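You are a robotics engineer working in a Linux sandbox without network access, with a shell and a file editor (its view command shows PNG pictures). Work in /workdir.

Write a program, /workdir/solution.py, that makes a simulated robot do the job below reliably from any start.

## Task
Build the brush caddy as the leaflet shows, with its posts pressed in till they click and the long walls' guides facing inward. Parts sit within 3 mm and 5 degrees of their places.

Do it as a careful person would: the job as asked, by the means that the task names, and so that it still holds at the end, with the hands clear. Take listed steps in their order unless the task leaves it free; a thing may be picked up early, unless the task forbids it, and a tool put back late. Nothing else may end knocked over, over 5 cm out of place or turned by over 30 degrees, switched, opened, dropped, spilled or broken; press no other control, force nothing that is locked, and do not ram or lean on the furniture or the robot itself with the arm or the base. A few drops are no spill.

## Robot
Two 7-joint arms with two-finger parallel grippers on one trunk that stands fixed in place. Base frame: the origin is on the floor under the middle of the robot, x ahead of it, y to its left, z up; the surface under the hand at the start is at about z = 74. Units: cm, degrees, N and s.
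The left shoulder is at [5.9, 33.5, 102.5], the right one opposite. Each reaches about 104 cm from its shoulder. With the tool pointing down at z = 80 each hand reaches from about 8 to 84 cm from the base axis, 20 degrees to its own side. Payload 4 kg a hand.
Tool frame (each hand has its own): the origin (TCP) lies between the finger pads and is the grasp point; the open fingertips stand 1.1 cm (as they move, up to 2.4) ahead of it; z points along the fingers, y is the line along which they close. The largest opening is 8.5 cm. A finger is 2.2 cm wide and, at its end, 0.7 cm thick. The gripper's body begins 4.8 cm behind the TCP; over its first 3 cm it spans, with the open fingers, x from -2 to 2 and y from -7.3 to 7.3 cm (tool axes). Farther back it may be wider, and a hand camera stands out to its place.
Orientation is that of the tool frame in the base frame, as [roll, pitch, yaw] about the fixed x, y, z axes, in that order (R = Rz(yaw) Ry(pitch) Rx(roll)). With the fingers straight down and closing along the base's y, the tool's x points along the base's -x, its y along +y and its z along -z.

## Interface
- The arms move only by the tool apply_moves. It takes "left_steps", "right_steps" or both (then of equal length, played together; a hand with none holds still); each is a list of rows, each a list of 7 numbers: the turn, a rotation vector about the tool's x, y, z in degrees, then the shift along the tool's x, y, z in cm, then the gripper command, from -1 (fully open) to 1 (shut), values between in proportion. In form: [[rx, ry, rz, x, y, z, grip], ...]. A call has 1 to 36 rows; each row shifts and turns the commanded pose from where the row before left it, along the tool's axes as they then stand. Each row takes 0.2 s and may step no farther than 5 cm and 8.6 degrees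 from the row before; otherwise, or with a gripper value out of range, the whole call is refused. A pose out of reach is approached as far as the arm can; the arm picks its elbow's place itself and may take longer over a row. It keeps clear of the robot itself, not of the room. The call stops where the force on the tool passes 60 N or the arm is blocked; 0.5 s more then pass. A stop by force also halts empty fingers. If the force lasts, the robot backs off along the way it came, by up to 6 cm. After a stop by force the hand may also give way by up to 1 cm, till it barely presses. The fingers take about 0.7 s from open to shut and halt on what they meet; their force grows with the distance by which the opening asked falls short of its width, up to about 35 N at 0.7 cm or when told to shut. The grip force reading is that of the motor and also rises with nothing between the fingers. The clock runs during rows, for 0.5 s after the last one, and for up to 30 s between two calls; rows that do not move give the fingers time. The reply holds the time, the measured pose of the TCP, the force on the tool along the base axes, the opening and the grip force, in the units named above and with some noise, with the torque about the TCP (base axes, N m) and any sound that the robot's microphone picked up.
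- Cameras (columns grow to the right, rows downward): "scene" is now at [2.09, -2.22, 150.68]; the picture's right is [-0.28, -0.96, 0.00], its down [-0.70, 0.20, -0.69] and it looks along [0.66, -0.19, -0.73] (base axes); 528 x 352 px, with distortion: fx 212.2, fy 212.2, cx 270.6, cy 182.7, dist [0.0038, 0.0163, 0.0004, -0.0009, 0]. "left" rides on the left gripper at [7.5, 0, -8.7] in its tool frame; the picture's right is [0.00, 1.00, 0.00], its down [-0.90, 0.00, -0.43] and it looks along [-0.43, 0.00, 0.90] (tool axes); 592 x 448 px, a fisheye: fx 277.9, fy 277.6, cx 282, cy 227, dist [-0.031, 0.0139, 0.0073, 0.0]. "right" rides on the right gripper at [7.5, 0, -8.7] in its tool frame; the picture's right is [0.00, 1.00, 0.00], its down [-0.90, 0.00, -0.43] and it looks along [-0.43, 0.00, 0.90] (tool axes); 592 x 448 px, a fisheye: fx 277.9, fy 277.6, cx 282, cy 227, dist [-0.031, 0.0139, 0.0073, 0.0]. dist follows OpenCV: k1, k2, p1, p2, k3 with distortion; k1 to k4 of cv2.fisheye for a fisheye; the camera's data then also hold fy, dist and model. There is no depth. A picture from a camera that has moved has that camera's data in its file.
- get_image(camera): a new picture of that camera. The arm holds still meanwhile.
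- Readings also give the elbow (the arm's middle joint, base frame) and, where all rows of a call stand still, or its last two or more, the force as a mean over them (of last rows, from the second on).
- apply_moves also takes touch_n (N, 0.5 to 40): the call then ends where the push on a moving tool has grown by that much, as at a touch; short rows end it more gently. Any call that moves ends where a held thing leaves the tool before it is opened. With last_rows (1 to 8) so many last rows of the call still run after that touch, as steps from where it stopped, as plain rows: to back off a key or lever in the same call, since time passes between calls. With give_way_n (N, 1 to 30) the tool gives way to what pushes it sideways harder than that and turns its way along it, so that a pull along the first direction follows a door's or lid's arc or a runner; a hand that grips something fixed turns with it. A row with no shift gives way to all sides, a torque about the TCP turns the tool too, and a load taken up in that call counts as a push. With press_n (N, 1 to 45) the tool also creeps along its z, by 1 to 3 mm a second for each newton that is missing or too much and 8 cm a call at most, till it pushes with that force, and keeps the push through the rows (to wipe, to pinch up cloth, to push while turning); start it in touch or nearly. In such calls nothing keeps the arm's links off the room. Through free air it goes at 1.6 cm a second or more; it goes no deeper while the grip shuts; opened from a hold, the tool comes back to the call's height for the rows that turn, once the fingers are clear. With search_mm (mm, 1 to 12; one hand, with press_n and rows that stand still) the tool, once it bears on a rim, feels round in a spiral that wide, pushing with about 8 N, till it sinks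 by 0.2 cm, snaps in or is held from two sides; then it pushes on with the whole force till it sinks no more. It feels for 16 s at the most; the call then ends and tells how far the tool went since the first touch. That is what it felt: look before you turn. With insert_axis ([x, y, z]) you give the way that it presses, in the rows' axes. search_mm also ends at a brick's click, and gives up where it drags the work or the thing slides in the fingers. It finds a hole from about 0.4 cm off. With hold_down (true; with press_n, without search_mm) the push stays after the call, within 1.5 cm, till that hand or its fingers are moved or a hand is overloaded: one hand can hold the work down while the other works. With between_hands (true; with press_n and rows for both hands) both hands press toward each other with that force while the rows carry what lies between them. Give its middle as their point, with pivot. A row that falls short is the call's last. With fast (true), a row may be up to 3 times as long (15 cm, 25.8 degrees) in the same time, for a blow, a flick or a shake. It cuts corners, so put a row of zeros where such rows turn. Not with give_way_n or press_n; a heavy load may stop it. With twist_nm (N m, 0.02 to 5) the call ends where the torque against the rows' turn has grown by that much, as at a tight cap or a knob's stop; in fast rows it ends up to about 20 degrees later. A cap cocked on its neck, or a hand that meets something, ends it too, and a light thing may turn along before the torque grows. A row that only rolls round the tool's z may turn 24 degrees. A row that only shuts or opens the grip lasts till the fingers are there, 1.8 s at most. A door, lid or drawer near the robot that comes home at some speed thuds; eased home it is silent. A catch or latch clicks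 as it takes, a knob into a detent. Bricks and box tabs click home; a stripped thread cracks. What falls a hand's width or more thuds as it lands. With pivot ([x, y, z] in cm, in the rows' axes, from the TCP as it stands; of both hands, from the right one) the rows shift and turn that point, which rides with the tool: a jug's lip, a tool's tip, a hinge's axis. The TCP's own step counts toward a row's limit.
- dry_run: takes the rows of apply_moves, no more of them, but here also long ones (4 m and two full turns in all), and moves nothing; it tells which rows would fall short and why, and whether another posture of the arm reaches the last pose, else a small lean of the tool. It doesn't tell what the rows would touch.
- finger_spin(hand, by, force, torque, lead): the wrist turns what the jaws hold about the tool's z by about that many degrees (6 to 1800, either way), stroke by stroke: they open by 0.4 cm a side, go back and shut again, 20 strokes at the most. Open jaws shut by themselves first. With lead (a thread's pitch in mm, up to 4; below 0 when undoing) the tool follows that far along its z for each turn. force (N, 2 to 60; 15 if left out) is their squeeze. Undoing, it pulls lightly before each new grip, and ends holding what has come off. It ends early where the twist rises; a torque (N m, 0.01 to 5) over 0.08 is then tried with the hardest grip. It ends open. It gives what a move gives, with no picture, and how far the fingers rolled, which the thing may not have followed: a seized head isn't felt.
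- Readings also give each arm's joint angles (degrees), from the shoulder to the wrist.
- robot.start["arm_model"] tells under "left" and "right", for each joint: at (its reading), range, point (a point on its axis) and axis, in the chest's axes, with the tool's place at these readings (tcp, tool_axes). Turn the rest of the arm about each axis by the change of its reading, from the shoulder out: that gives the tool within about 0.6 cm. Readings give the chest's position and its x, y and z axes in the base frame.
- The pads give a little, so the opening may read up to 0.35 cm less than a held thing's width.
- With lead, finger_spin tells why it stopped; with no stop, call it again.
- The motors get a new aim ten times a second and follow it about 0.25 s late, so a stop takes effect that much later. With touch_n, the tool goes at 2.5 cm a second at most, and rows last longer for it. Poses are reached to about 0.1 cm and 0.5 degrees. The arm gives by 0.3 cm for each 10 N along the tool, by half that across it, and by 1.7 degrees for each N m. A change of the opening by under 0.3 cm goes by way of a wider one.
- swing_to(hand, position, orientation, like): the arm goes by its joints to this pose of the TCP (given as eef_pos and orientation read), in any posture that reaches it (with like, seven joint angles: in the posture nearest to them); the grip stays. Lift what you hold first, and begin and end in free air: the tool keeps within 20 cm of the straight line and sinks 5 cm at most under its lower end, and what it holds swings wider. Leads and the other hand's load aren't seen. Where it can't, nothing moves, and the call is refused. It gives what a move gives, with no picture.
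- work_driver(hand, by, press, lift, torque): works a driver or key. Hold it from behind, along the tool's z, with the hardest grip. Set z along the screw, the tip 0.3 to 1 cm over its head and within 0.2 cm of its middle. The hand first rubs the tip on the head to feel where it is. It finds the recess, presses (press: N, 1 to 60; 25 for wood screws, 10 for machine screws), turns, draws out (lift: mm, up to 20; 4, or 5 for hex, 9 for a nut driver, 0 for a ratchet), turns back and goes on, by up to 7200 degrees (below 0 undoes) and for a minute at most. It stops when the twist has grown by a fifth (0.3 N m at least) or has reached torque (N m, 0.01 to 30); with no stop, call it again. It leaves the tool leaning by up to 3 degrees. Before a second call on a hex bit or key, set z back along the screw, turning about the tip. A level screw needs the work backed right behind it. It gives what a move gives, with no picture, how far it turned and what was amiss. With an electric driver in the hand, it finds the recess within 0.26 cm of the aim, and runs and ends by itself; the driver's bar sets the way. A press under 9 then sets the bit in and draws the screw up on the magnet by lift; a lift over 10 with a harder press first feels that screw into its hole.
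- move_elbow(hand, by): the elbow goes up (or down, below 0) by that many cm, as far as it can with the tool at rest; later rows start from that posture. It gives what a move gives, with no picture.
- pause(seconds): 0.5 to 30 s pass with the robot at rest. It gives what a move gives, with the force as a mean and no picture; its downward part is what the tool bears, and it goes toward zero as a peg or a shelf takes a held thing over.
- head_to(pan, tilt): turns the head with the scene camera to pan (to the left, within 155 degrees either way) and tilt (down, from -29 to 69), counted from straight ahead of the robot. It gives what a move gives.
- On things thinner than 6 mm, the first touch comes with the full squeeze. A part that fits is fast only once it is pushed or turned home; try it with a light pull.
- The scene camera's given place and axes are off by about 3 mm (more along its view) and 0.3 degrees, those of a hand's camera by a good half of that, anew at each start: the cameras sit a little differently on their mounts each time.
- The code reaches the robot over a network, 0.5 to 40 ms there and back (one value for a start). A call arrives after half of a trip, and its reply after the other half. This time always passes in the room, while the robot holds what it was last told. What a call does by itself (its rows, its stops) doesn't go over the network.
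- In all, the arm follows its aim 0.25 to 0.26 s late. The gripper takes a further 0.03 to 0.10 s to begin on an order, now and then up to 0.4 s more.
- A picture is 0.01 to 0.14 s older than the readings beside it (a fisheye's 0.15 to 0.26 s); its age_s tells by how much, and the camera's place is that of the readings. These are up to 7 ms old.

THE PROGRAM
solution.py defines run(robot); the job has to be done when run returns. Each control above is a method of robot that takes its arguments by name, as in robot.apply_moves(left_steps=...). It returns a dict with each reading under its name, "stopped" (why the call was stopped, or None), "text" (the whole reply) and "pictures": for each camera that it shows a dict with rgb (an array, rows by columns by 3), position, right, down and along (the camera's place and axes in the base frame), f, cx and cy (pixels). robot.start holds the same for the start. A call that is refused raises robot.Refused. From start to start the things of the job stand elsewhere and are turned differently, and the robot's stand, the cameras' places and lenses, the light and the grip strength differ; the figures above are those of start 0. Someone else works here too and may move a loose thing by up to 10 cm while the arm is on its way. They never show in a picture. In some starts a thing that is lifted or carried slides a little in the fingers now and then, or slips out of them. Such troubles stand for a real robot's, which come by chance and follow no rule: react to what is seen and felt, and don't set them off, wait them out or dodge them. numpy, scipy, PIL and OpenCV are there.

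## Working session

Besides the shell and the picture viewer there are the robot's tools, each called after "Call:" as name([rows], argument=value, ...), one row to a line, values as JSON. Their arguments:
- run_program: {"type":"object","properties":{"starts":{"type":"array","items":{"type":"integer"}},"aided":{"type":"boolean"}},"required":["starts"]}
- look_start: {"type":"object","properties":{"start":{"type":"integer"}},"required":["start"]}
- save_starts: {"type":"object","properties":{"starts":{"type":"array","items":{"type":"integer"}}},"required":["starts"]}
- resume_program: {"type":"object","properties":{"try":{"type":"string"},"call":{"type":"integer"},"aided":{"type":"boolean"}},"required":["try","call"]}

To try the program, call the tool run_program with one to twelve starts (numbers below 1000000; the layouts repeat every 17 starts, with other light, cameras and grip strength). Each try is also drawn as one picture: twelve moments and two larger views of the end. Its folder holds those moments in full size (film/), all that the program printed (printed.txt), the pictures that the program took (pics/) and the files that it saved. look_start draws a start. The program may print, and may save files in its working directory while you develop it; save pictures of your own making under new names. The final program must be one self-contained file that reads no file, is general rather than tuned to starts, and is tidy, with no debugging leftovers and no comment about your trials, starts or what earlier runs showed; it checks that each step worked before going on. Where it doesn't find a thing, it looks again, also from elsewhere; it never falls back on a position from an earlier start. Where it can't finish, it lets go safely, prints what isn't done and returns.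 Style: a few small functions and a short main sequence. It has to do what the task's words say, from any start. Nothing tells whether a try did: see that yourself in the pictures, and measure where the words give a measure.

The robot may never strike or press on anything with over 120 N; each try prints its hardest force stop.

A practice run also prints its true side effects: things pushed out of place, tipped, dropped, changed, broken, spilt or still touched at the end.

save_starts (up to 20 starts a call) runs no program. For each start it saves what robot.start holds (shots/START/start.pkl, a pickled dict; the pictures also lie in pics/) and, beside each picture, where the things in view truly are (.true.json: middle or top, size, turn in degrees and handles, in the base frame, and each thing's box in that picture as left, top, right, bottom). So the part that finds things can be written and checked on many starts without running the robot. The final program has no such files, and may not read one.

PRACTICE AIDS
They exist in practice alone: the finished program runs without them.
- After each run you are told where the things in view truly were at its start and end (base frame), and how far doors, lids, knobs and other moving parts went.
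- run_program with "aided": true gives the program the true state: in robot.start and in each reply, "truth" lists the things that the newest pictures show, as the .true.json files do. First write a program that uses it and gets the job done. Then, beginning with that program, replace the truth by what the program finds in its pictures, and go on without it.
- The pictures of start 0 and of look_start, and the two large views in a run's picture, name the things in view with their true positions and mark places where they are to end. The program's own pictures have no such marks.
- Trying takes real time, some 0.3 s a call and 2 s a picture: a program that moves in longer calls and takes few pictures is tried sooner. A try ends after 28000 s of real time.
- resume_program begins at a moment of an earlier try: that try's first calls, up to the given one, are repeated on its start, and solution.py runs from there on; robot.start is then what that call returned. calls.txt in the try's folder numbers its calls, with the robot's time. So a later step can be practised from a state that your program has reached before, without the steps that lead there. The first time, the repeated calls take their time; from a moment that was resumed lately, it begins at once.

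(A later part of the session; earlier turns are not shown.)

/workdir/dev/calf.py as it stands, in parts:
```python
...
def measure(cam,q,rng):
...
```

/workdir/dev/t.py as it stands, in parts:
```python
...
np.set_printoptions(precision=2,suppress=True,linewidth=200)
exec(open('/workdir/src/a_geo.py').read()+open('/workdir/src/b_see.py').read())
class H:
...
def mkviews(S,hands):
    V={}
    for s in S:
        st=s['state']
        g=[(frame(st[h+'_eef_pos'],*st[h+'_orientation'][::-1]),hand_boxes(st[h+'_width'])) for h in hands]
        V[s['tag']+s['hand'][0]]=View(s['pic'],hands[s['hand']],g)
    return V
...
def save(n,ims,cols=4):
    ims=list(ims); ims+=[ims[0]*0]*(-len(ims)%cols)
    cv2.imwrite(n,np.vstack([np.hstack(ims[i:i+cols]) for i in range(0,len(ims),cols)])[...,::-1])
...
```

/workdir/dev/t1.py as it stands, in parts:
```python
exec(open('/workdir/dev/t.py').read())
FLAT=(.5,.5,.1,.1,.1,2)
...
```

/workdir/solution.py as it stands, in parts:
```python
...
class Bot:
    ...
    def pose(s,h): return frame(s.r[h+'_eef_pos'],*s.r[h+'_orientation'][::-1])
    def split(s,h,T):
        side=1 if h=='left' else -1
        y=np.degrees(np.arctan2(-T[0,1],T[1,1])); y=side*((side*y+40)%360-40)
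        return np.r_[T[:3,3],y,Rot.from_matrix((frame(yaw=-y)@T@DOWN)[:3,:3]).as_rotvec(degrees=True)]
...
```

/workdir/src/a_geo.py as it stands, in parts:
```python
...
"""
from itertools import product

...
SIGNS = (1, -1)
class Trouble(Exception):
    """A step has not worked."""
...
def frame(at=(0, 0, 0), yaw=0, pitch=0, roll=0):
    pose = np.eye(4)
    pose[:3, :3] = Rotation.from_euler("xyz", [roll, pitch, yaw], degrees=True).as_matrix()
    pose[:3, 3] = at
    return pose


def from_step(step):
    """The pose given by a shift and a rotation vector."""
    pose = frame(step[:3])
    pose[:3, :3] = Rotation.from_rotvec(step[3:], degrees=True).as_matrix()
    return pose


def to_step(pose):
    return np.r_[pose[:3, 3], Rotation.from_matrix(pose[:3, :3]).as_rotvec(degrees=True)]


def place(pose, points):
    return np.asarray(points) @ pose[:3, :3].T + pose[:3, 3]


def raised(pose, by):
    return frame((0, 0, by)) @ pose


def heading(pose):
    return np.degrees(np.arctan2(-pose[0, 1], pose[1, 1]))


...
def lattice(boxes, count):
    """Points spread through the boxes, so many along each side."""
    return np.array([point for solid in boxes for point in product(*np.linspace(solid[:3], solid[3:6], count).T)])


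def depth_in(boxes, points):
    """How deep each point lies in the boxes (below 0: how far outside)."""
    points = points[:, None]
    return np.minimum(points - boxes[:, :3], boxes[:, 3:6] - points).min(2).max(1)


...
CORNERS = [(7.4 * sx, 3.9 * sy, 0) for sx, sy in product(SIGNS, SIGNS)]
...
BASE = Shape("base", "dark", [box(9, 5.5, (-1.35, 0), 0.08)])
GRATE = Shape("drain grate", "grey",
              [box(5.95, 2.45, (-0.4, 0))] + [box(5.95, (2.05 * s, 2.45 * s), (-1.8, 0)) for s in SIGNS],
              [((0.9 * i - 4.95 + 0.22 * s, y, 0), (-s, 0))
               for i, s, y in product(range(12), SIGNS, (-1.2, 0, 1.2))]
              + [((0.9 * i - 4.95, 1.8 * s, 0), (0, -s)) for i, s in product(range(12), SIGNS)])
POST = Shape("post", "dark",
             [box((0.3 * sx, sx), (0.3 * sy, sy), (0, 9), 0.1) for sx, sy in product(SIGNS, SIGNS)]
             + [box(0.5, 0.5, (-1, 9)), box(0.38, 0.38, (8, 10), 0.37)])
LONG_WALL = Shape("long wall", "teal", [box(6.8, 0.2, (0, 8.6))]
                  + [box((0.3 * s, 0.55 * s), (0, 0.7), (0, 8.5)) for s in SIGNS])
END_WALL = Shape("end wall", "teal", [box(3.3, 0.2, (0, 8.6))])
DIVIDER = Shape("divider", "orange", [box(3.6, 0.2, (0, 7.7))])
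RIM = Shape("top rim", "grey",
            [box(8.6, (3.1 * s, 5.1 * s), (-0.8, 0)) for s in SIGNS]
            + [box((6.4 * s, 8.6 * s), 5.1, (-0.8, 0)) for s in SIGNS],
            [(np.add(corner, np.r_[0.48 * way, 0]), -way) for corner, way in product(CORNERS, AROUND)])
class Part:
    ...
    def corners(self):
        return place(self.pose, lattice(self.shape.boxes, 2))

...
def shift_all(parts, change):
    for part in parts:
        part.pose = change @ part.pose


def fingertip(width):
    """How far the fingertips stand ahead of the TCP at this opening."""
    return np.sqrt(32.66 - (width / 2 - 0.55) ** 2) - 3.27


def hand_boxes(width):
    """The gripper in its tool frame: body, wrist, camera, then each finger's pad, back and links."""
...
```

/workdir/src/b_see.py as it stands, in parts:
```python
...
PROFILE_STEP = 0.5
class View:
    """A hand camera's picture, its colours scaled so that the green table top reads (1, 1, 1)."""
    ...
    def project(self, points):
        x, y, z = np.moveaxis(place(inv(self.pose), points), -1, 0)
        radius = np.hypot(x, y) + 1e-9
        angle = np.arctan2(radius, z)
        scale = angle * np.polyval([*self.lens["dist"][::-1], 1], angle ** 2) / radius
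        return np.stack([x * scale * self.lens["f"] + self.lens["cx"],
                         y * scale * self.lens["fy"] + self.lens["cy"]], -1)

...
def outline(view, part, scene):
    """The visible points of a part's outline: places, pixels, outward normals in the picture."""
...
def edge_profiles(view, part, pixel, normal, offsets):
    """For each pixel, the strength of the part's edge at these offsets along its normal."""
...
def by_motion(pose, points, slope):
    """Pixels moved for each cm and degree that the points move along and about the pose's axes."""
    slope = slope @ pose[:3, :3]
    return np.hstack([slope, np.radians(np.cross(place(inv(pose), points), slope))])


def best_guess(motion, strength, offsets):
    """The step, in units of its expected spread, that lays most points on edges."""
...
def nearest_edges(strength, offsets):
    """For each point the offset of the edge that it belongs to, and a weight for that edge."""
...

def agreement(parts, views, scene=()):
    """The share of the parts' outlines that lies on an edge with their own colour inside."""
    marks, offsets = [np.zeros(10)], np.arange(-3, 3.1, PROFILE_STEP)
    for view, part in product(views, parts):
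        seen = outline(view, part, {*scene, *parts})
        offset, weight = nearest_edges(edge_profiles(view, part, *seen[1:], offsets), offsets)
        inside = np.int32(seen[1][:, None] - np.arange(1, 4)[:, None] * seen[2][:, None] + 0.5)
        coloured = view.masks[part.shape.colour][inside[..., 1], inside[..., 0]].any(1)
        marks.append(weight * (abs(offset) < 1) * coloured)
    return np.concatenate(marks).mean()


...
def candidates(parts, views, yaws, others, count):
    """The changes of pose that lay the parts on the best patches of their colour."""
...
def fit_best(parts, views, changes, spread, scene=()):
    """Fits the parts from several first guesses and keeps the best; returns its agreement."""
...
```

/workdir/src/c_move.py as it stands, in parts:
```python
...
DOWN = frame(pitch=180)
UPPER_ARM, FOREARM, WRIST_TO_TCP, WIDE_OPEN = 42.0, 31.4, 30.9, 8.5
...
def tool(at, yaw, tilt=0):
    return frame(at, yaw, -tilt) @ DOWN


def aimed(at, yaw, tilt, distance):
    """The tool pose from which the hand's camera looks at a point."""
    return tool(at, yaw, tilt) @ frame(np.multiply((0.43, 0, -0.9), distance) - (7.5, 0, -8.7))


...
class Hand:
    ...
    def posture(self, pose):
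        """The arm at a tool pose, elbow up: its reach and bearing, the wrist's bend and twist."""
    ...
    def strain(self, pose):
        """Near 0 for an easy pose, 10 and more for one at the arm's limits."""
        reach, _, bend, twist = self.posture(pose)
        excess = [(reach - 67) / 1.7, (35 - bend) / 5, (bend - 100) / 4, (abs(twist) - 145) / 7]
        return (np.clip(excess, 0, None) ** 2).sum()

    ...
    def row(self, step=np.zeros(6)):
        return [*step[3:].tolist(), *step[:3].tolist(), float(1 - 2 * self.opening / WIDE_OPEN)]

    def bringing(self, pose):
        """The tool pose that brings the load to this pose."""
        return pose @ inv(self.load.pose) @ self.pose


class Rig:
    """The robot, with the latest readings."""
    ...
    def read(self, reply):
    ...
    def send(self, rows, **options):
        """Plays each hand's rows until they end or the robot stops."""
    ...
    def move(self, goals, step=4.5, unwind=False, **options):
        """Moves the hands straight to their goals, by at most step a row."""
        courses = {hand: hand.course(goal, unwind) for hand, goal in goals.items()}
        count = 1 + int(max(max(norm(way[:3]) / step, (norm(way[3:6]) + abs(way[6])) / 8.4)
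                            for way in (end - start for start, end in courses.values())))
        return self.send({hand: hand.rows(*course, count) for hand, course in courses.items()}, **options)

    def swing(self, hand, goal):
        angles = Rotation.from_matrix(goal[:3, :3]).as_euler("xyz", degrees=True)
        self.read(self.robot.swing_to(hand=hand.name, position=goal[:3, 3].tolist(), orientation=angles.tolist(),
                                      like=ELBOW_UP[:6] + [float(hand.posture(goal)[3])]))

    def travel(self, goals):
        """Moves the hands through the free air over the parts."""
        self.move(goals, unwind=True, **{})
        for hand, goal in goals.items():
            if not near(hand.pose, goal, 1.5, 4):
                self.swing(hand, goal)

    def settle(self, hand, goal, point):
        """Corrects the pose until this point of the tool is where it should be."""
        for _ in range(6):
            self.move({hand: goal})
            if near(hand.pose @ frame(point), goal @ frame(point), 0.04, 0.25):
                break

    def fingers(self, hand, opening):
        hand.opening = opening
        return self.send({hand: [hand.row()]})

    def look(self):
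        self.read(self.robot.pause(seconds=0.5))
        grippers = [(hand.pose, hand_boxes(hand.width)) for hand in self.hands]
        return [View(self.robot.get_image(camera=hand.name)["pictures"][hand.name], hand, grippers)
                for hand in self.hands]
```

```bash
cd /workdir; cat > src/d_job.py <<'E'


# ---------------------------------------------------------------- choosing grips and viewpoints

CLEAR = 87.3  # a height above all the parts
Handling = namedtuple("Handling", "spots yaws width depth turns entry")
HANDLING = {
    GRATE: Handling([(x, 0, 0) for x in (0, -2, 2, -4, 4)], (0, 180), 4.9, 1.0, (0, 180), 1.0),
    POST: Handling([(0, 0, 9)], (0, 90, 180, 270), 2.0, 3.0, (0, 90, 180, 270), 1.0),
    LONG_WALL: Handling([(0, 0.25, 8.6)], (0, 180), 0.9, 2.4, (0,), 9.0),
    END_WALL: Handling([(0, 0, 8.6)], (0, 180), 0.4, 2.4, (0, 180), 9.0),
    DIVIDER: Handling([(0, 0, 7.7)], (0, 180), 0.4, 2.4, (0, 180), 7.8),
    RIM: Handling([(x, 4.1 * s, 0) for x in (0, -2, 2) for s in SIGNS], (0, 180), 2.0, 1.0, (0, 180), 1.0)}
GAP = 1.7  # how much wider than a part the fingers open


def aloft(shape, pose):
    """The pose straight above at which the part clears all others."""
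    return raised(pose, CLEAR - Part(shape, pose).corners[:, 2].min())


def clash(pose, width, points):
    """How deep the points reach into a gripper that comes down to this pose."""
    points = points[norm(points - pose[:3, 3], axis=1) < 16]
    boxes = hand_boxes(width)
    return max(depth_in(boxes, place(inv(raised(pose, by)), points)).max(initial=-9) for by in (0, 2, 4))


def crowding(pose, other_pose):
    """Near 0 while the two grippers keep well apart, 10 and more when they come close."""
    boxes = hand_boxes(WIDE_OPEN)
    return max(depth_in(boxes, place(inv(pose) @ other_pose, lattice(boxes, 3))).max() + 6, 0) ** 2


def choose_grip(rig, part, goal, scene):
    """The hand, its pose relative to the part, and the part's goal, that suit both ends best."""
    shape, how = part.shape, HANDLING[part.shape]
    points = np.vstack([place(other.pose, other.shape.edges[:, :3]) for other in scene if other is not part])
    options = []
    for spot, yaw, tilt in product(how.spots, how.yaws, (0, 12, -12, 24, -24, 34, -34)):
        grip = (tool(np.subtract(spot, (0, 0, how.depth / 2)), yaw, tilt)
                @ frame((0, 0, how.depth / 2 - fingertip(how.width))))

        def cost(hand, pose):
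            return (hand.strain(pose @ grip) + hand.strain(aloft(shape, pose) @ grip)
                    + 30 * max(clash(pose @ grip, how.width + GAP, points) + 0.6, 0) ** 2)

        for hand in rig.hands:
            pick = (cost(hand, part.pose) + (tilt / 15) ** 2 + 0.5 * abs(spot[0])
                    + 0.2 * max(-hand.side * (part.pose - goal)[1, 3], 0))
            if pick < min((option[0] for option in options), default=np.inf):
                options += [(pick + cost(hand, turned), hand, grip, turned)
                            for turned in (goal @ frame(yaw=turn) for turn in how.turns)]
    return min(options, key=lambda option: option[0])[1:]


def viewpoint(hand, spot, other_poses):
    """A pose from which this hand sees the spot from the side, clear of the other hand."""
    options = [(aimed((*spot[:2], CLEAR), yaw * hand.side, 35, distance), distance / 5 + abs(yaw - 285) / 30)
               for yaw, distance in product((255, 270, 285, 300), (34, 38, 43, 49, 56))]
    return min(options, key=lambda option: option[1] + hand.strain(option[0])
               + sum(crowding(option[0], pose) for pose in other_poses))[0]


def parked(hand, base):
    return aimed((*base.pose[:2, 3], CLEAR), 285 * hand.side, 35, 54)


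# ---------------------------------------------------------------- finding the parts

BASE_TOP = 75.55
ON_TABLE = (0.5, 0.5, 0.1, 0.1, 0.1, 2)
LEANING = (0.7, 0.5, 0.6, 4, 5, 4)
IN_HAND = (0.3, 0.3, 0.3, 2, 2, 2)
SURE = 0.55  # the agreement from which a part counts as seen
SURVEY = [((45, 22, 105), 15), ((62, 28, 103), 25), ((56, 42, 103), 25)]


def laid_out():
    """The loose parts in the groups that they come in, each with the turns that tell it apart."""
    return [([Part(RIM, frame((0, 0, 77.4)))], 180),
            ([Part(POST, frame((0, 6 * i, 75.6))) for i in range(4)], 180),
            ([Part(LONG_WALL, frame((x, 0, 74.6), 90)) for x in (0, 5.5)]
             + [Part(END_WALL, frame((-5.95, 5.8 * s, 74.6), 90)) for s in SIGNS], 360),
            ([Part(DIVIDER, frame((0, 0, 74.6)))], 180),
            ([Part(GRATE, frame((0, 0, 76.6)))], 180)]


def search(parts, views, scene, turns):
    """Looks all over the table for parts that stand together; returns their agreement."""
    others = set(scene) - set(parts)
    changes = candidates(parts, views, np.arange(0, turns, 3), others, 3)
    if parts[0].shape is not GRATE:
        return fit_best(parts, views, changes, ON_TABLE, others)
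    flat = frame((*parts[0].pose[:2, 3], 76.6), heading(parts[0].pose))
    changes = [change @ flat @ frame((x, 0, 0), roll=roll) @ inv(parts[0].pose)
               for change, x, roll in product(changes, (-0.6, 0.6), (-17, 0, 17))]
    return fit_best(parts, views, changes, LEANING, others)


def survey(rig, stops):
    views = []
    for (x, y, z), yaw in stops:
        rig.travel({hand: tool((x, y * hand.side, z), yaw * hand.side, 5) for hand in rig.hands})
        views += rig.look()
    return views


def find_base(rig):
    """Finds the base and, on it, sets both cameras right. Returns it with the pictures taken."""
    for stops in (SURVEY[:2], SURVEY, SURVEY):
        base, views = Part(BASE, frame((0, 0, BASE_TOP))), survey(rig, stops)
        if search([base], views, (), 180) < 0.3:
            continue
        x, y = base.pose[:2, 3]
        rig.travel({hand: tool((x - 2, y + 17 * hand.side, 94), 170 * hand.side) for hand in rig.hands})
        views += rig.look()
        rig.travel({hand: aimed((x, y, 88), 285 * hand.side, 35, 35) for hand in rig.hands})
        views += rig.look()
        fit([base], views, ON_TABLE, calibrate=rig.hands)
        if min(agreement([base], views[first:first + 2]) for first in (0, -4, -2)) > 0.45:
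            return base, views
        for hand in rig.hands:
            hand.mount = np.eye(4)
    raise Trouble("the base was not found")


def find_parts(rig, base, views):
    loose = []
    for parts, turns in laid_out():
        if search(parts, views, [base] + loose, turns) < SURE:
            views = survey(rig, SURVEY[::-1])
            if search(parts, views, [base] + loose, turns) < SURE:
                raise Trouble(f"the {parts[0].shape.name} was not found")
        loose += parts
    return loose


# ---------------------------------------------------------------- the job

STEPS = ([(GRATE, frame((0, 0, 0.8)))]
         + [(POST, frame(corner)) for corner in CORNERS]
         + [(LONG_WALL, frame((0, -3.9 * s, 0), 90 - 90 * s)) for s in SIGNS]
         + [(END_WALL, frame((7.4 * s, 0, 0), 90)) for s in SIGNS]
         + [(DIVIDER, frame((0, 0, 0.8), 90)), (RIM, frame((0, 0, 9.8)))])


def pick_up(rig, part, goal, caddy, loose):
    how = HANDLING[part.shape]
    hand, grip, goal = choose_grip(rig, part, goal, caddy + loose)
    hand.opening = how.width + GAP
    rig.travel({hand: aloft(part.shape, part.pose) @ grip, rig.other(hand): parked(rig.other(hand), caddy[0])})
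    views = rig.look()
    fit([part], views, ON_TABLE, caddy + loose)
    if agreement([part], views, caddy + loose) < SURE:
        raise Trouble(f"the {part.shape.name} is not where it was")
    rig.move({hand: raised(part.pose @ grip, how.depth + 1)})
    rig.move({hand: part.pose @ grip}, step=0.5, touch_n=8)
    rig.settle(hand, part.pose @ grip, (0, 0, 0))
    rig.fingers(hand, 0)
    if abs(hand.width - how.width) > 0.4:
        raise Trouble(f"the {part.shape.name} was not gripped")
    hand.load = part
    rig.move({hand: raised(hand.pose, 2)}, step=1)
    rig.move({hand: hand.bringing(aloft(part.shape, part.pose))}, step=3)
    return hand, goal


def put_in(rig, hand, slot, caddy, loose):
    part, how, other = hand.load, HANDLING[hand.load.shape], rig.other(hand)
    goal = caddy[0].pose @ slot
    hover = hand.bringing(aloft(part.shape, goal))
    rig.travel({hand: hover, other: viewpoint(other, goal[:3, 3], [hover, hand.bringing(goal)])})
    views = rig.look()
    fit([part], views, IN_HAND, caddy + loose)
    fit(caddy, views, ON_TABLE, loose)
    print("agreement", agreement([part], views, caddy + loose), agreement(caddy, views, loose))
    goal = caddy[0].pose @ slot
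    foot = place(inv(hand.pose) @ part.pose, (0, 0, part.shape.boxes[:, 2].min()))
    rig.move({hand: hand.bringing(raised(goal, how.entry + 1))}, step=3)
    rig.settle(hand, hand.bringing(raised(goal, how.entry + 0.4)), foot)
    reply = rig.move({hand: raised(hand.pose, -1.2)}, step=0.15, touch_n=6)
    if not reply["stopped"]:
        rig.move({hand: raised(hand.pose, goal[2, 3] - part.pose[2, 3] - 0.3)}, step=0.4, touch_n=6)
    if part.shape is POST:
        down = (-hand.pose[2, :3]).tolist()
        rig.send({hand: [hand.row()] * 10}, press_n=30, insert_axis=down)
    hand.load = None
    rig.fingers(hand, how.width + GAP)
    rig.move({hand: hover}, step=3)
    views = rig.look()
    fit([part], views, IN_HAND, caddy + loose)
    fit(caddy, views, ON_TABLE, loose)
    print("placed", agreement([part], views, caddy + loose), to_step(inv(caddy[0].pose @ slot) @ part.pose))


def install(rig, shape, slot, caddy, loose):
    part = min((part for part in loose if part.shape is shape), key=lambda part: norm(part.pose[:2, 3]))
    hand, goal = pick_up(rig, part, caddy[0].pose @ slot, caddy, loose)
    put_in(rig, hand, inv(caddy[0].pose) @ goal, caddy, loose)
    loose.remove(part)
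    caddy.append(part)


def run(robot):
    rig = Rig(robot)
    for hand in rig.hands:
        (x, y, z), yaw = SURVEY[0]
        rig.swing(hand, tool((x, y * hand.side, z), yaw * hand.side, 5))
    base, views = find_base(rig)
    caddy, loose = [base], find_parts(rig, base, views)
    for shape, slot in STEPS:
        install(rig, shape, slot, caddy, loose)
E
sed -i 's/^from itertools import product/from collections import namedtuple\nfrom itertools import product/' src/a_geo.py
sed -i 's/, \*\*{})/)/' src/c_move.py
cat > dev/hooks.py <<'E'


# ======== dev hooks
import pickle, time, base64, traceback
np.set_printoptions(precision=2, suppress=True, linewidth=200)
_L = dict(n=0, shots=[], t=0, rig=None, truth=None)
def _st(T): return np.r_[T[:3, 3], Rotation.from_matrix(T[:3, :3]).as_euler('xyz', degrees=True)]
class _Robot:
    def __init__(s, r): s.r = r; s.start = r.start; s.Refused = r.Refused
    def __getattr__(s, name):
        def call(**kw):
            _L['n'] += 1
            r = getattr(s.r, name)(**kw)
            _L['t'] = r.get('t', _L['t'])
            if r.get('truth'): _L['truth'] = r['truth']
            if name in ('apply_moves', 'swing_to'):
                hs = [h for h in ('left', 'right') if h + '_steps' in kw or kw.get('hand') == h]
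                o = {k: v for k, v in kw.items() if not k.endswith('_steps') and k not in ('insert_axis', 'position', 'orientation', 'like')}
                ex = {k: v for k, v in r.items() if k not in ('text', 'pictures', 'truth', 't', 'stopped') and not k.startswith(('left_', 'right_', 'chest', 'head'))}
                tx = [l for l in r['text'].split('\n') if l and not l.startswith(('left', 'right', 'chest', 'head', 't:', 'truth'))]
                print(f"   #{_L['n']} t{_L['t']}", name[:5], [len(kw.get(h + '_steps', [])) for h in hs], o or '', *[f"{h[0]} {r[h+'_eef_pos']} F{r[h+'_ft_force']} w{r[h+'_width']}" for h in hs], r['stopped'] or '', ex or '', tx or '')
            return r
        return call
_look = Rig.look
def _look2(self):
    v = _look(self)
    _L['shots'].append(dict(n=_L['n'], pics=[x.lens for x in v], grippers=v[0].grippers, mounts=[h.mount for h in self.hands], truth=_L['truth'],
                            parts=[(p.shape.name, p.pose) for p in _L.get('all', [])]))
    print(f"   look {len(_L['shots'])-1} (#{_L['n']})")
    return v
Rig.look = _look2
def _wrap(name, show):
    f = globals()[name]
    def g(*a, **k):
        t = time.process_time(); r = f(*a, **k); show(r, time.process_time() - t, *a, **k); return r
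    globals()[name] = g
_wrap('choose_grip', lambda r, t, rig, part, goal, scene, *a: print('  grip', r[0].name, _st(r[1] @ DOWN), 'post', np.array(r[0].posture(part.pose @ r[1])), np.array(r[0].posture(aloft(part.shape, r[2]) @ r[1])), round(t, 1)))
_wrap('search', lambda r, t, parts, *a, **k: print('  search', parts[0].shape.name, np.round(r, 2), _st(parts[0].pose), round(t, 1)))
_fit = fit
def fit(parts, views, spread, scene=(), calibrate=()):
    before = parts[0].pose
    _fit(parts, views, spread, scene, calibrate)
    if traceback.extract_stack()[-2].name != 'fit_best':
        print('  fit', parts[0].shape.name, len(parts), _st(parts[0].pose), 'moved', to_step(inv(before) @ parts[0].pose), np.array([agreement(parts, [v], scene) for v in views]))
_install = install
def install(rig, shape, slot, caddy, loose):
    k = len(caddy) - 1
    _L['all'] = caddy + loose
    if k < _L.get('skip', 0): return
    if k >= _STOP: raise SystemExit
    print(f"STEP {k} {shape.name} after call {_L['n']}")
    pickle.dump(dict(n=_L['n'], k=k, caddy=[(p.shape.name, p.pose) for p in caddy], loose=[(p.shape.name, p.pose) for p in loose], hands=[(h.mount, h.opening) for h in rig.hands]), open(f'state{k}.pkl', 'wb'))
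    return _install(rig, shape, slot, caddy, loose)
_run = run
def run(robot):
    robot = _Robot(robot)
    try:
        if _STATE:
            S = pickle.loads(base64.b64decode(_STATE)); rig = Rig(robot); _L['n'] = S['n']
            shapes = {s.name: s for s in [BASE, *HANDLING]}
            caddy, loose = ([Part(shapes[n], T) for n, T in S[k]] for k in ('caddy', 'loose'))
            for h, (m, o) in zip(rig.hands, S['hands']): h.mount, h.opening = m, o
            for shape, slot in STEPS[S['k']:]: install(rig, shape, slot, caddy, loose)
        else: _run(robot)
    except SystemExit: pass
    except Exception: print(traceback.format_exc())
    finally: pickle.dump(_L['shots'], open('shots.pkl', 'wb'))
E
cat > dev/build.py <<'E'
import sys,glob,base64
s=''.join(open(f).read() for f in sorted(glob.glob('/workdir/src/*.py')))
a=dict(x.split('=') for x in sys.argv[1:] if '=' in x)
if 'final' not in sys.argv:
    s+=open('/workdir/dev/hooks.py').read()
    s+=f"\n_STOP={a.get('stop',99)}\n_STATE={base64.b64encode(open(a['state'],'rb').read()) if 'state' in a else None!r}\n"
    if 'extra' in a: s+=open(a['extra']).read()
compile(s,'solution.py','exec'); open('/workdir/solution.py','w').write(s); print(len(s.split('\n')),'lines')
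E
python3 dev/build.py stop=3; head -12 runs/006_start2/calls.txt | cut -c1-150
cat > /tmp/j.py <<'E'
import sys,json,glob,time; sys.path.insert(0,'/workdir')
import numpy as np
exec(''.join(open(f).read() for f in sorted(glob.glob('/workdir/src/*.py'))))
np.set_printoptions(precision=0,suppress=True,linewidth=200)
import pickle
class R: pass
def world(s):
    T={}
    for f in glob.glob(f'/workdir/shots/{s}/pics/*.true.json'):
        for t in json.load(open(f))['things']:
            if 'size' in t: T[(t['name'],tuple(t['centre']))]=t
    P=[]
    for (n,c),t in T.items():
        m={'caddy base':(BASE,75.55),'drain grate':(GRATE,c[2]+.9),'corner post':(POST,75.6),'long wall panel':(LONG_WALL,74.6),'end wall panel':(END_WALL,74.6),'dividing panel':(DIVIDER,74.6),'top rim':(RIM,77.4)}.get(n)
        if m: P.append(Part(m[0],frame((c[0],c[1],m[1]),t['yaw']+180)))
    return [p for p in P if p.shape is BASE],[p for p in P if p.shape is not BASE]
for s in range(17):
    r=R(); r.start=pickle.load(open(f'/workdir/shots/{s}/start.pkl','rb')); rig=Rig(r)
    caddy,loose=world(s); out=[]; t0=time.time()
    for shape,slot in STEPS:
        c=[p for p in loose if p.shape is shape]
        if not c: out.append('-'); continue
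        part=min(c,key=lambda p:norm(p.pose[:2,3]))
        h,g,goal=choose_grip(rig,part,caddy[0].pose@slot,caddy+loose)
        pts=np.vstack([place(o.pose,o.shape.edges[:,:3]) for o in caddy+loose if o is not part])
        sn=max(h.strain(x@g) for x in(part.pose,goal,aloft(shape,part.pose),aloft(shape,goal)))
        cl=max(clash(x@g,HANDLING[shape].width+GAP,pts) for x in(part.pose,goal))
        o=rig.other(h); hv=aloft(shape,goal)@g; v=viewpoint(o,goal[:3,3],[hv,goal@g])
        cr=max(crowding(v,hv),crowding(v,goal@g),crowding(parked(o,caddy[0]),aloft(shape,part.pose)@g))
        out.append(f"{h.name[0]}{np.degrees(np.arccos(-g[2,2])):.0f}"+(f"s{sn:.0f}" if sn>2 else '')+(f"c{cl:.1f}" if cl>-.4 else '')+(f"x{cr:.0f}" if cr>2 else '')+(f"v{o.strain(v):.0f}" if o.strain(v)>2 else '')+(f"p{o.strain(parked(o,caddy[0])):.0f}" if o.strain(parked(o,caddy[0]))>2 else ''))
        part.pose=goal; loose.remove(part); caddy.append(part)
    print(s,*out,round(time.time()-t0))
E
python3 /tmp/j.py
```

```text
811 lines
1 1.5 s apply_moves
2 2.5 s pause
3 2.5 s get_image
4 2.5 s get_image
5 4.0 s apply_moves
6 5.1 s pause
7 5.1 s get_image
8 5.1 s get_image
9 9.2 s apply_moves
10 10.3 s pause
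11 10.3 s get_image
12 10.3 s get_image
0 r0 r0 r0 r0 r0 l12 l0 l0 l12s3 l12 r0 4
1 r0 r0 r0 r0 r0 l0 l12 l0 l12 l0 r0 4
2 l0 r0 r0 r0 r0 l0 l0 l0 l0 l0 r0 4
3 r12s14 r12 r12 r12 r12 l12 l24s7 l34s3c-0.1 l0 l12 r0 5
4 r0 r12 r0 r12 r0 l0 l0 l12 l0 l0 r0 3
5 r0 r0 r0 r0 r0 l0 l0 l0 l12 l0 r0 3
6 l0 r0 r0 r0 r0 l0 l0 l12 l0 l0 r0 3
7 r0 r0 r0 r0 r0 l12 l0 l0 l12 l0 r0 4
8 l12 r24c-0.3 r24 r12 r12 l0 l0s10 l12 l0 l0 r0 3
9 l0 r24c-0.3 r34s3c-0.3 r12 r24 l24 l0s8 l0 l12 l12 r12 4
10 r12 r12 r12 r12 r12 l0 l0 l12 l0 l0 r0 4
11 r0 r0 r12 r0 r0 l12 l0 l0 l12 l0 r0 4
12 r0 r12 r12 r0 r0 l0 l0 l0 l0 l0 r0 4
13 r0 r12 r12 r0 r12 l0 l0 l0 l0 l0 r0 4
14 l12 r12 r12 r0 r0 l12 l12 l24s4c-0.3 l0 l12 r0 4
15 r0 r12 r12s3 r12 r12 l12 l0 l0 l12 l0 r0 4
16 r0 r0 r12 r0 r0 l0 l0 l0 l0 l0 r0 4
```

Call:
run_program(starts=[0])

```text
start 0: the program ran to its end; ended at 84 s after 60 calls; force stops 0; side effects: none; picture: runs/007_start0/film.png
truly, at the start (base frame, cm): caddy base middle [55.4, -9.7, 74.8], turned -94.0 degrees; drain grate middle [66.9, -18.2, 75.7], turned -80.0 degrees; long wall panel middle [64.2, 17.0, 78.9], turned -90.0 degrees; end wall panel middle [53.0, 22.8, 78.9], turned -90.0 degrees; long wall panel middle [58.7, 17.0, 78.9], turned -90.0 degrees; end wall panel middle [53.0, 11.2, 78.9], turned -90.0 degrees; dividing panel middle [46.5, 17.0, 78.4], turned -90.0 degrees; top rim middle [58.1, -36.3, 77.0], turned -88.0 degrees; corner post middle [65.9, -27.0, 80.2], turned -88.0 degrees; corner post middle [66.1, -33.0, 80.2], turned -88.0 degrees; corner post middle [66.3, -39.0, 80.2], turned -88.0 degrees; corner post middle [66.5, -45.0, 80.2], turned -88.0 degrees; post block middle [56.3, -36.4, 75.3], turned -88.0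 degrees; panel rack middle [54.0, 17.0, 74.9], turned -90.0 degrees; caddy leaflet middle [84.3, -33.9, 87.3], turned -95.0 degrees
truly, at the end (base frame, cm): caddy base middle [55.4, -9.7, 74.8], turned -94.0 degrees; drain grate middle [66.9, -18.2, 75.7], turned -80.0 degrees; long wall panel middle [64.2, 17.0, 78.9], turned -90.0 degrees; end wall panel middle [53.0, 22.8, 78.9], turned -90.0 degrees; long wall panel middle [58.7, 17.0, 78.9], turned -90.0 degrees; end wall panel middle [53.0, 11.2, 78.9], turned -90.0 degrees; dividing panel middle [46.5, 17.0, 78.4], turned -90.0 degrees; top rim middle [58.1, -36.3, 77.0], turned -88.0 degrees; corner post middle [65.9, -27.0, 80.2], turned -88.0 degrees; corner post middle [66.1, -33.0, 80.2], turned -88.0 degrees; corner post middle [66.3, -39.0, 80.2], turned -88.0 degrees; corner post middle [66.5, -45.0, 80.2], turned -88.0 degrees; panel rack middle [54.0, 17.0, 74.9], turned -90.0 degrees; post block middle [56.3, -36.4, 75.3], turned -88.0 degrees; caddy leaflet middle [84.3, -33.9, 87.3], turned -95.0 degrees; yellow dishcloth middle [81.1, 1.5, 76.5]
the tool's z of": [270.0, -100.0], "right joints allow a turn about the tool's z of": [130.0, -250.0]} 
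   look 8 (#39)
  fit base 1 [55.43 -9.74 75.21  0.03  0.04 85.83] moved [ 0.33 -0.08  0.12  0.02  0.01  0.07] [0.94 0.94 0.59 0.92 0.   0.9  0.65 0.67 0.78 0.56]
   #40 t61.9 apply [36, 36]  l [45.16, 21.55, 104.89] F[0.2, -0.6, -0.5] w8.51 r [45.07, -22.2, 104.9] F[-0.5, 0.4, 0.5] w8.51  {"left joints allow a turn about the tool's z of": [30.0, -360.0], "right joints allow a turn about the tool's z of": [330.0, -30.0]} 
   #41 t62.6 apply [1, 1]  l [45.0, 21.93, 105.04] F[0.1, 0.2, 0.5] w8.51 r [44.85, -21.95, 105.04] F[-0.1, 0.6, 0.5] w8.51  {"left joints allow a turn about the tool's z of": [30.0, -360.0], "right joints allow a turn about the tool's z of": [360.0, -30.0]} 
   look 9 (#44)
   #45 t66.0 apply [5, 5]  l [61.92, 28.02, 103.15] F[0.1, -0.1, -0.3] w8.51 r [62.08, -27.94, 103.13] F[0.7, -0.9, -0.4] w8.51  {"left joints allow a turn about the tool's z of": [30.0, -360.0], "right joints allow a turn about the tool's z of": [360.0, -30.0]} 
   look 10 (#48)
   #49 t69.3 apply [4, 4]  l [56.11, 41.89, 102.7] F[0.1, -0.4, -0.6] w8.51 r [56.07, -42.09, 102.93] F[-0.1, 0.8, 0.1] w8.51  {"left joints allow a turn about the tool's z of": [10.0, -360.0], "right joints allow a turn about the tool's z of": [360.0, -10.0]} 
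   look 11 (#52)
  search base 0.73 [ 55.33 -10.07  75.09   0.02   0.02  85.78] 2.7
   #53 t77.2 apply [18, 18]  l [53.41, 7.15, 93.98] F[0.0, 0.3, -0.9] w8.51 r [53.3, -27.05, 93.84] F[-0.3, -0.2, -0.1] w8.51  {"left joints allow a turn about the tool's z of": [230.0, -200.0], "right joints allow a turn about the tool's z of": [230.0, -230.0]} 
   look 12 (#56)
   #57 t82.5 apply [18, 18]  l [50.26, 8.38, 102.43] F[-0.3, 0.8, 0.2] w8.51 r [50.38, -28.65, 102.44] F[0.2, -0.1, -0.5] w8.51  {"left joints allow a turn about the tool's z of": [260.0, -100.0], "right joints allow a turn about the tool's z of": [130.0, -240.0]} 
   look 13 (#60)
  fit base 1 [55.38 -9.71 75.42  0.03 -0.02 85.81] moved [ 0.37 -0.02  0.33  0.02 -0.04  0.03] [0.94 0.   0.47 0.   0.   0.   0.67 0.   0.84 0.  ]
Traceback (most recent call last):
  File "solution.py", line 804, in run
    else: _run(robot)
          ~~~~^^^^^^^
  File "solution.py", line 737, in run
    base, views = find_base(rig)
                  ~~~~~~~~~^^^^^
  File "solution.py", line 652, in find_base
    raise Trouble("the base was not found")
<run_path>.Trouble: the base was not found
```

```bash
cd /workdir; sed -i "s/and not k.startswith(('left_', 'right_', 'chest', 'head'))}/and not k.startswith(('left', 'right', 'chest', 'head'))}/" dev/hooks.py; grep -E "fit|search" runs/007_start0/printed.txt | cut -c1-220
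cat > dev/v.py <<'E'
# usage: v.py run out cols size look:hand ...   (overlay of the model at that look)
exec(open('/workdir/dev/t.py').read())
SH={s.name:s for s in (BASE,GRATE,POST,LONG_WALL,END_WALL,DIVIDER,RIM)}
def load(run):
    S=pickle.load(open(glob.glob(f'/workdir/runs/{run}*/shots.pkl')[0],'rb'))
    for s in S:
        s['hands']=[H('left'),H('right')]
        for h,m in zip(s['hands'],s['mounts']): h.mount=m
        s['views']=[View(p,h,s['grippers']) for p,h in zip(s['pics'],s['hands'])]
        s['P']=[Part(SH[n],T) for n,T in s['parts']]
    return S
def raw(v,c=None,r=None,size=600):
    im=(255*(v.lens['rgb']/255.)**.7).astype(np.uint8)
    if c is not None:
        u=v.project(np.array(c,float)); h=int(r*v.lens['f']/norm(v.pose[:3,3]-c))
        k=size/(2*h); im=cv2.warpAffine(im,np.array([[k,0,size/2-k*u[0]],[0,k,size/2-k*u[1]]]),(size,size),flags=cv2.INTER_CUBIC)
    else: im=cv2.resize(im,(size,size*448//592),interpolation=cv2.INTER_CUBIC)
    return np.ascontiguousarray(im[::-1,::-1])
def over(v,parts,c,r,size=600,scene=()):
    im=np.ascontiguousarray(raw(v,c,r,size)[::-1,::-1]); u=v.project(np.array(c,float)); h=int(r*v.lens['f']/norm(v.pose[:3,3]-c)); k=size/(2*h); off=np.arange(-3,3.1,.5)
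    for p in parts:
        _,px,n=outline(v,p,{*scene,*parts})
        if not len(px): continue
        d,w=nearest_edges(edge_profiles(v,p,px,n,off),off)
        for q,dd,ww in zip(px,d,w): cv2.circle(im,tuple(np.int32((k*(q-u)+size/2)*16)),20,(0,255,0) if abs(dd)<.9 and ww>.5 else (255,0,0),-1,cv2.LINE_AA,4)
    return im[::-1,::-1]
E
python3 - <<'E'
exec(open('/workdir/dev/v.py').read())
S=load('007')
save('/tmp/a.png',[raw(v,size=440) for s in S[:4] for v in s['views']],4)
for s in S[:4]:
  for v in s['views']:
    rgb=v.lens['rgb']; print(np.round((rgb.astype(float).sum((0,1))/v.rgb.sum((0,1)))))
E
```

```text
  search base 0.67 [ 55.33 -10.09  75.12   0.02   0.05  85.75] 2.0
  fit base 1 [55.39 -9.7  75.39  0.05  0.01 85.8 ] moved [ 0.39 -0.04  0.27  0.04 -0.04  0.05] [0.94 0.94 0.52 0.93 0.71 0.   0.83 0.  ]
  search base 0.73 [ 55.32 -10.07  75.09   0.02   0.03  85.76] 3.0
  fit base 1 [55.43 -9.74 75.21  0.03  0.04 85.83] moved [ 0.33 -0.08  0.12  0.02  0.01  0.07] [0.94 0.94 0.59 0.92 0.   0.9  0.65 0.67 0.78 0.56]
  search base 0.73 [ 55.33 -10.07  75.09   0.02   0.02  85.78] 2.7
  fit base 1 [55.38 -9.71 75.42  0.03 -0.02 85.81] moved [ 0.37 -0.02  0.33  0.02 -0.04  0.03] [0.94 0.   0.47 0.   0.   0.   0.67 0.   0.84 0.  ]
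[139. 154. 117.]
[144. 159. 125.]
[142. 155. 115.]
[119. 135. 106.]
[147. 164. 128.]
[133. 152. 119.]
[165. 185. 144.]
[139. 154. 121.]
```

View /tmp/a.png

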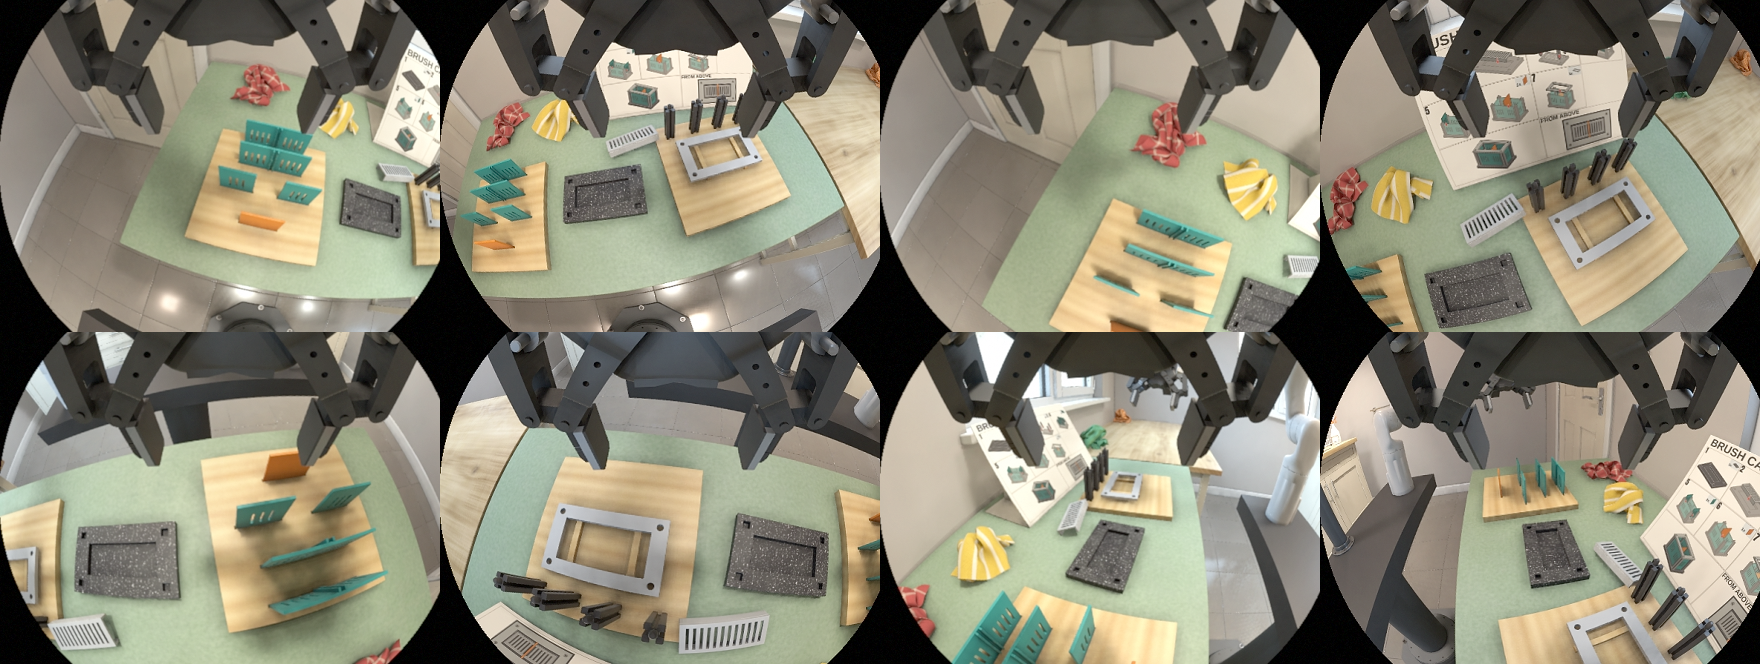

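```bash
cd /workdir; python3 - <<'E'
s=open('src/b_see.py').read()
a=s.index('def fit(parts'); b=s.index('def agreement')
s=s[:a]+'''def measure(parts, view, scene, calibrate, offsets):
    """For each outline point: how it moves with the parts and the cameras, and its edge profile."""
    motion, strength = [], []
    for part in parts:
        point, pixel, normal = outline(view, part, {*scene, *parts})
        slope = np.stack([((view.project(point + 0.01 * axis) - pixel) * normal).sum(1) / 0.01
                          for axis in np.eye(3)], 1)
        motion.append(np.hstack([by_motion(parts[0].pose, point, slope)] + [
            -by_motion(view.pose, point, slope) * (hand is view.hand) for hand in calibrate]))
        strength.append(edge_profiles(view, part, pixel, normal, offsets))
    return np.vstack(motion), np.vstack(strength)


def solve(motion, offset, weight, tolerances, so_far):
    """The least-squares step for these offsets, with less and less regard for those that stray."""
    step = np.zeros(len(so_far))
    for tolerance in tolerances:
        weighted = motion.T * weight / (1 + ((offset - motion @ step) / tolerance) ** 2)
        step = np.linalg.solve(weighted @ motion + np.eye(len(step)), weighted @ offset - so_far)
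    return step


def fit(parts, views, spread, scene=(), calibrate=()):
    """Moves the parts, as one body, onto their outlines in the pictures.

    spread: the expected error along and about the first part's axes. The cameras of the hands in
    calibrate are corrected at the same time.
    """
    spread = np.r_[spread, [0.3, 0.3, 0.4, 0.3, 0.3, 0.3] * len(calibrate)]
    total = np.zeros(len(spread))
    for reach in (24, 4, 3, 3):
        offsets = np.arange(-reach, reach + 0.1, PROFILE_STEP)
        measured = [measure(parts, view, scene, calibrate, offsets) for view in views]
        motion, strength = map(np.vstack, zip(*measured))
        if len(motion) < 12:
            return
        if reach <= 4:
            step = solve(motion * spread, *nearest_edges(strength, offsets), (reach / 3, 0.6, 0.4, 0.4), total)
        elif calibrate:
            guesses = [own * spread @ best_guess(own * spread, edges, offsets) for own, edges in measured if len(own)]
            step = solve(motion * spread, np.concatenate(guesses), 1, (20, 4, 2, 1, 1), total)
        else:
            step = best_guess(motion * spread, strength, offsets)
        total += step
        steps = (step * spread).reshape(-1, 6)
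        shift_all(parts, parts[0].pose @ from_step(steps[0]) @ inv(parts[0].pose))
        for hand, change in zip(calibrate, steps[1:]):
            hand.mount = hand.mount @ from_step(change)


'''+s[b:]
open('src/b_see.py','w').write(s)
s=open('src/d_job.py').read()
s=s.replace("ON_TABLE = (0.5, 0.5, 0.1, 0.1, 0.1, 2)","ON_TABLE = (0.5, 0.5, 0.02, 0.02, 0.02, 2)")
open('src/d_job.py','w').write(s)
E
cat > /tmp/c.py <<'E'
exec(open('/workdir/dev/v.py').read())
exec(open('/workdir/src/c_move.py').read()+open('/workdir/src/d_job.py').read())
sets=[]
S=load('007')
for idx in ([0,1,2,3],[4,5,7,8],[9,10,12,13]):
    hs=[H('left'),H('right')]; sets.append(([View(p,h,S[i]['grippers']) for i in idx for p,h in zip(S[i]['pics'],hs)],hs))
for s in (2,5,8,12):
    X,_=pickle.load(open(f'/workdir/runs/006_start{s}/shots.pkl','rb')); hands={n:H(n) for n in('left','right')}; sets.append((list(mkviews(X,hands).values()),list(hands.values())))
for vs,hs in sets:
  for z in (.02,.2):
    for h in hs: h.mount=np.eye(4)
    base=Part(BASE,frame((0,0,75.55))); q=search([base],vs[:4],(),180)
    fit([base],vs,(.5,.5,z,.02,.02,2),calibrate=hs); print(round(q,2),st(base.pose)[[0,1,2,5]],np.array([agreement([base],[v]) for v in vs]),to_step(hs[0].mount),to_step(hs[1].mount))
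E
python3 /tmp/c.py
```

```text
0.44 [55.39 -9.66 75.53 85.79] [0.94 0.   0.48 0.   0.72 0.   0.85 0.  ] [ 0.09 -0.   -0.09  0.04 -0.03  0.18] [ 0.14  0.12 -0.42 -0.1   0.22  0.07]
0.44 [55.41 -9.72 75.33 85.83] [0.94 0.94 0.54 0.93 0.7  0.66 0.84 0.74] [ 0.14 -0.03  0.03  0.16 -0.06  0.11] [ 0.23 -0.   -0.28 -0.15  0.19  0.04]
0.41 [55.39 -9.68 75.53 85.69] [0.94 0.03 0.58 0.53 0.67 0.48 0.82 0.11] [ 0.13  0.02 -0.11  0.05 -0.1   0.19] [ 0.01  0.   -0.    0.   -0.   -0.  ]
0.41 [55.4  -9.7  75.45 85.73] [0.94 0.05 0.61 0.53 0.67 0.49 0.83 0.19] [ 0.15  0.01 -0.05  0.11 -0.1   0.15] [0.01 0.   0.   0.   0.   0.  ]
0.41 [55.38 -9.68 75.54 85.76] [0.93 0.   0.52 0.   0.67 0.   0.86 0.  ] [ 0.11  0.04 -0.08  0.06 -0.1   0.22] [ 0.16  0.11 -0.42 -0.13  0.2   0.02]
0.41 [55.37 -9.71 75.46 85.7 ] [0.93 0.27 0.52 0.51 0.67 0.49 0.85 0.18] [ 0.13  0.04 -0.04  0.12 -0.12  0.22] [-0.  0. -0.  0. -0.  0.]
0.48 [ 47.38  -0.66  75.54 106.17] [0.82 0.77 0.07 0.8  0.66 0.78 0.63 0.68] [ 0.13  0.07 -0.07  0.03 -0.33 -0.03] [ 0.05  0.07  0.1  -0.28 -0.03  0.35]
0.48 [ 47.37  -0.66  75.57 106.17] [0.83 0.77 0.07 0.8  0.66 0.77 0.63 0.69] [ 0.13  0.07 -0.09  0.   -0.33 -0.02] [ 0.05  0.07  0.07 -0.31 -0.02  0.34]
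0.57 [ 51.98  -1.93  75.53 109.64] [0.69 0.8  0.31 0.84 0.74 0.82 0.55 0.78] [ 0.05  0.08  0.19 -0.05 -0.11 -0.06] [-0.05 -0.21 -0.22 -0.08  0.09  0.07]
0.57 [ 51.98  -1.93  75.53 109.64] [0.69 0.8  0.31 0.84 0.74 0.82 0.55 0.79] [ 0.05  0.08  0.19 -0.05 -0.11 -0.06] [-0.05 -0.21 -0.22 -0.08  0.09  0.07]
0.59 [57.38  3.53 75.51 11.42] [0.67 0.84 0.72 0.71 0.78 0.83 0.68 0.67] [-0.08  0.12  0.15 -0.14  0.17 -0.39] [ 0.1   0.08 -0.08 -0.    0.15  0.09]
0.59 [57.38  3.53 75.54 11.42] [0.68 0.84 0.72 0.71 0.78 0.83 0.69 0.67] [-0.07  0.13  0.12 -0.16  0.16 -0.39] [ 0.11  0.08 -0.12 -0.04  0.15  0.08]
0.79 [53.98  4.34 75.56 75.26] [0.9  0.93 0.89 0.76 0.92 0.93 0.83 0.81] [-0.01 -0.01  0.18 -0.17  0.19  0.04] [-0.03 -0.04 -0.25 -0.02  0.13 -0.13]
0.79 [53.98  4.35 75.54 75.26] [0.9  0.93 0.89 0.76 0.92 0.93 0.81 0.81] [-0.01 -0.01  0.21 -0.15  0.19  0.03] [-0.03 -0.04 -0.22  0.    0.13 -0.12]
```

```bash
cd /workdir; sed -i 's/(leave > -behind) \& (enter < 1))/(leave > -behind) \& (enter < 0.92))/' src/a_geo.py; python3 /tmp/c.py | head -6;  python3 dev/build.py stop=3
```

```text
0.44 [55.39 -9.69 75.53 85.78] [0.94 0.94 0.47 0.93 0.72 0.66 0.85 0.77] [ 0.11 -0.01 -0.12  0.01 -0.05  0.2 ] [ 0.22  0.12 -0.49 -0.09  0.2   0.04]
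0.44 [55.39 -9.69 75.52 85.78] [0.94 0.94 0.48 0.93 0.72 0.66 0.85 0.77] [ 0.11 -0.01 -0.11  0.02 -0.05  0.19] [ 0.22  0.12 -0.48 -0.09  0.2   0.04]
0.41 [55.39 -9.69 75.54 85.74] [0.94 0.94 0.58 0.92 0.67 0.67 0.83 0.77] [ 0.14  0.01 -0.14  0.02 -0.11  0.19] [ 0.2   0.11 -0.51 -0.15  0.21  0.06]
0.41 [55.39 -9.7  75.58 85.74] [0.94 0.94 0.56 0.92 0.67 0.67 0.85 0.77] [ 0.15  0.01 -0.17 -0.03 -0.12  0.2 ] [ 0.21  0.12 -0.55 -0.18  0.21  0.05]
0.41 [55.37 -9.7  75.53 85.76] [0.94 0.94 0.52 0.93 0.67 0.66 0.85 0.77] [ 0.12  0.03 -0.1   0.04 -0.12  0.23] [ 0.22  0.14 -0.48 -0.09  0.17  0.03]
0.41 [55.37 -9.7  75.54 85.76] [0.94 0.94 0.5  0.93 0.67 0.66 0.85 0.77] [ 0.12  0.03 -0.1   0.03 -0.12  0.23] [ 0.22  0.14 -0.48 -0.09  0.17  0.02]
825 lines
```

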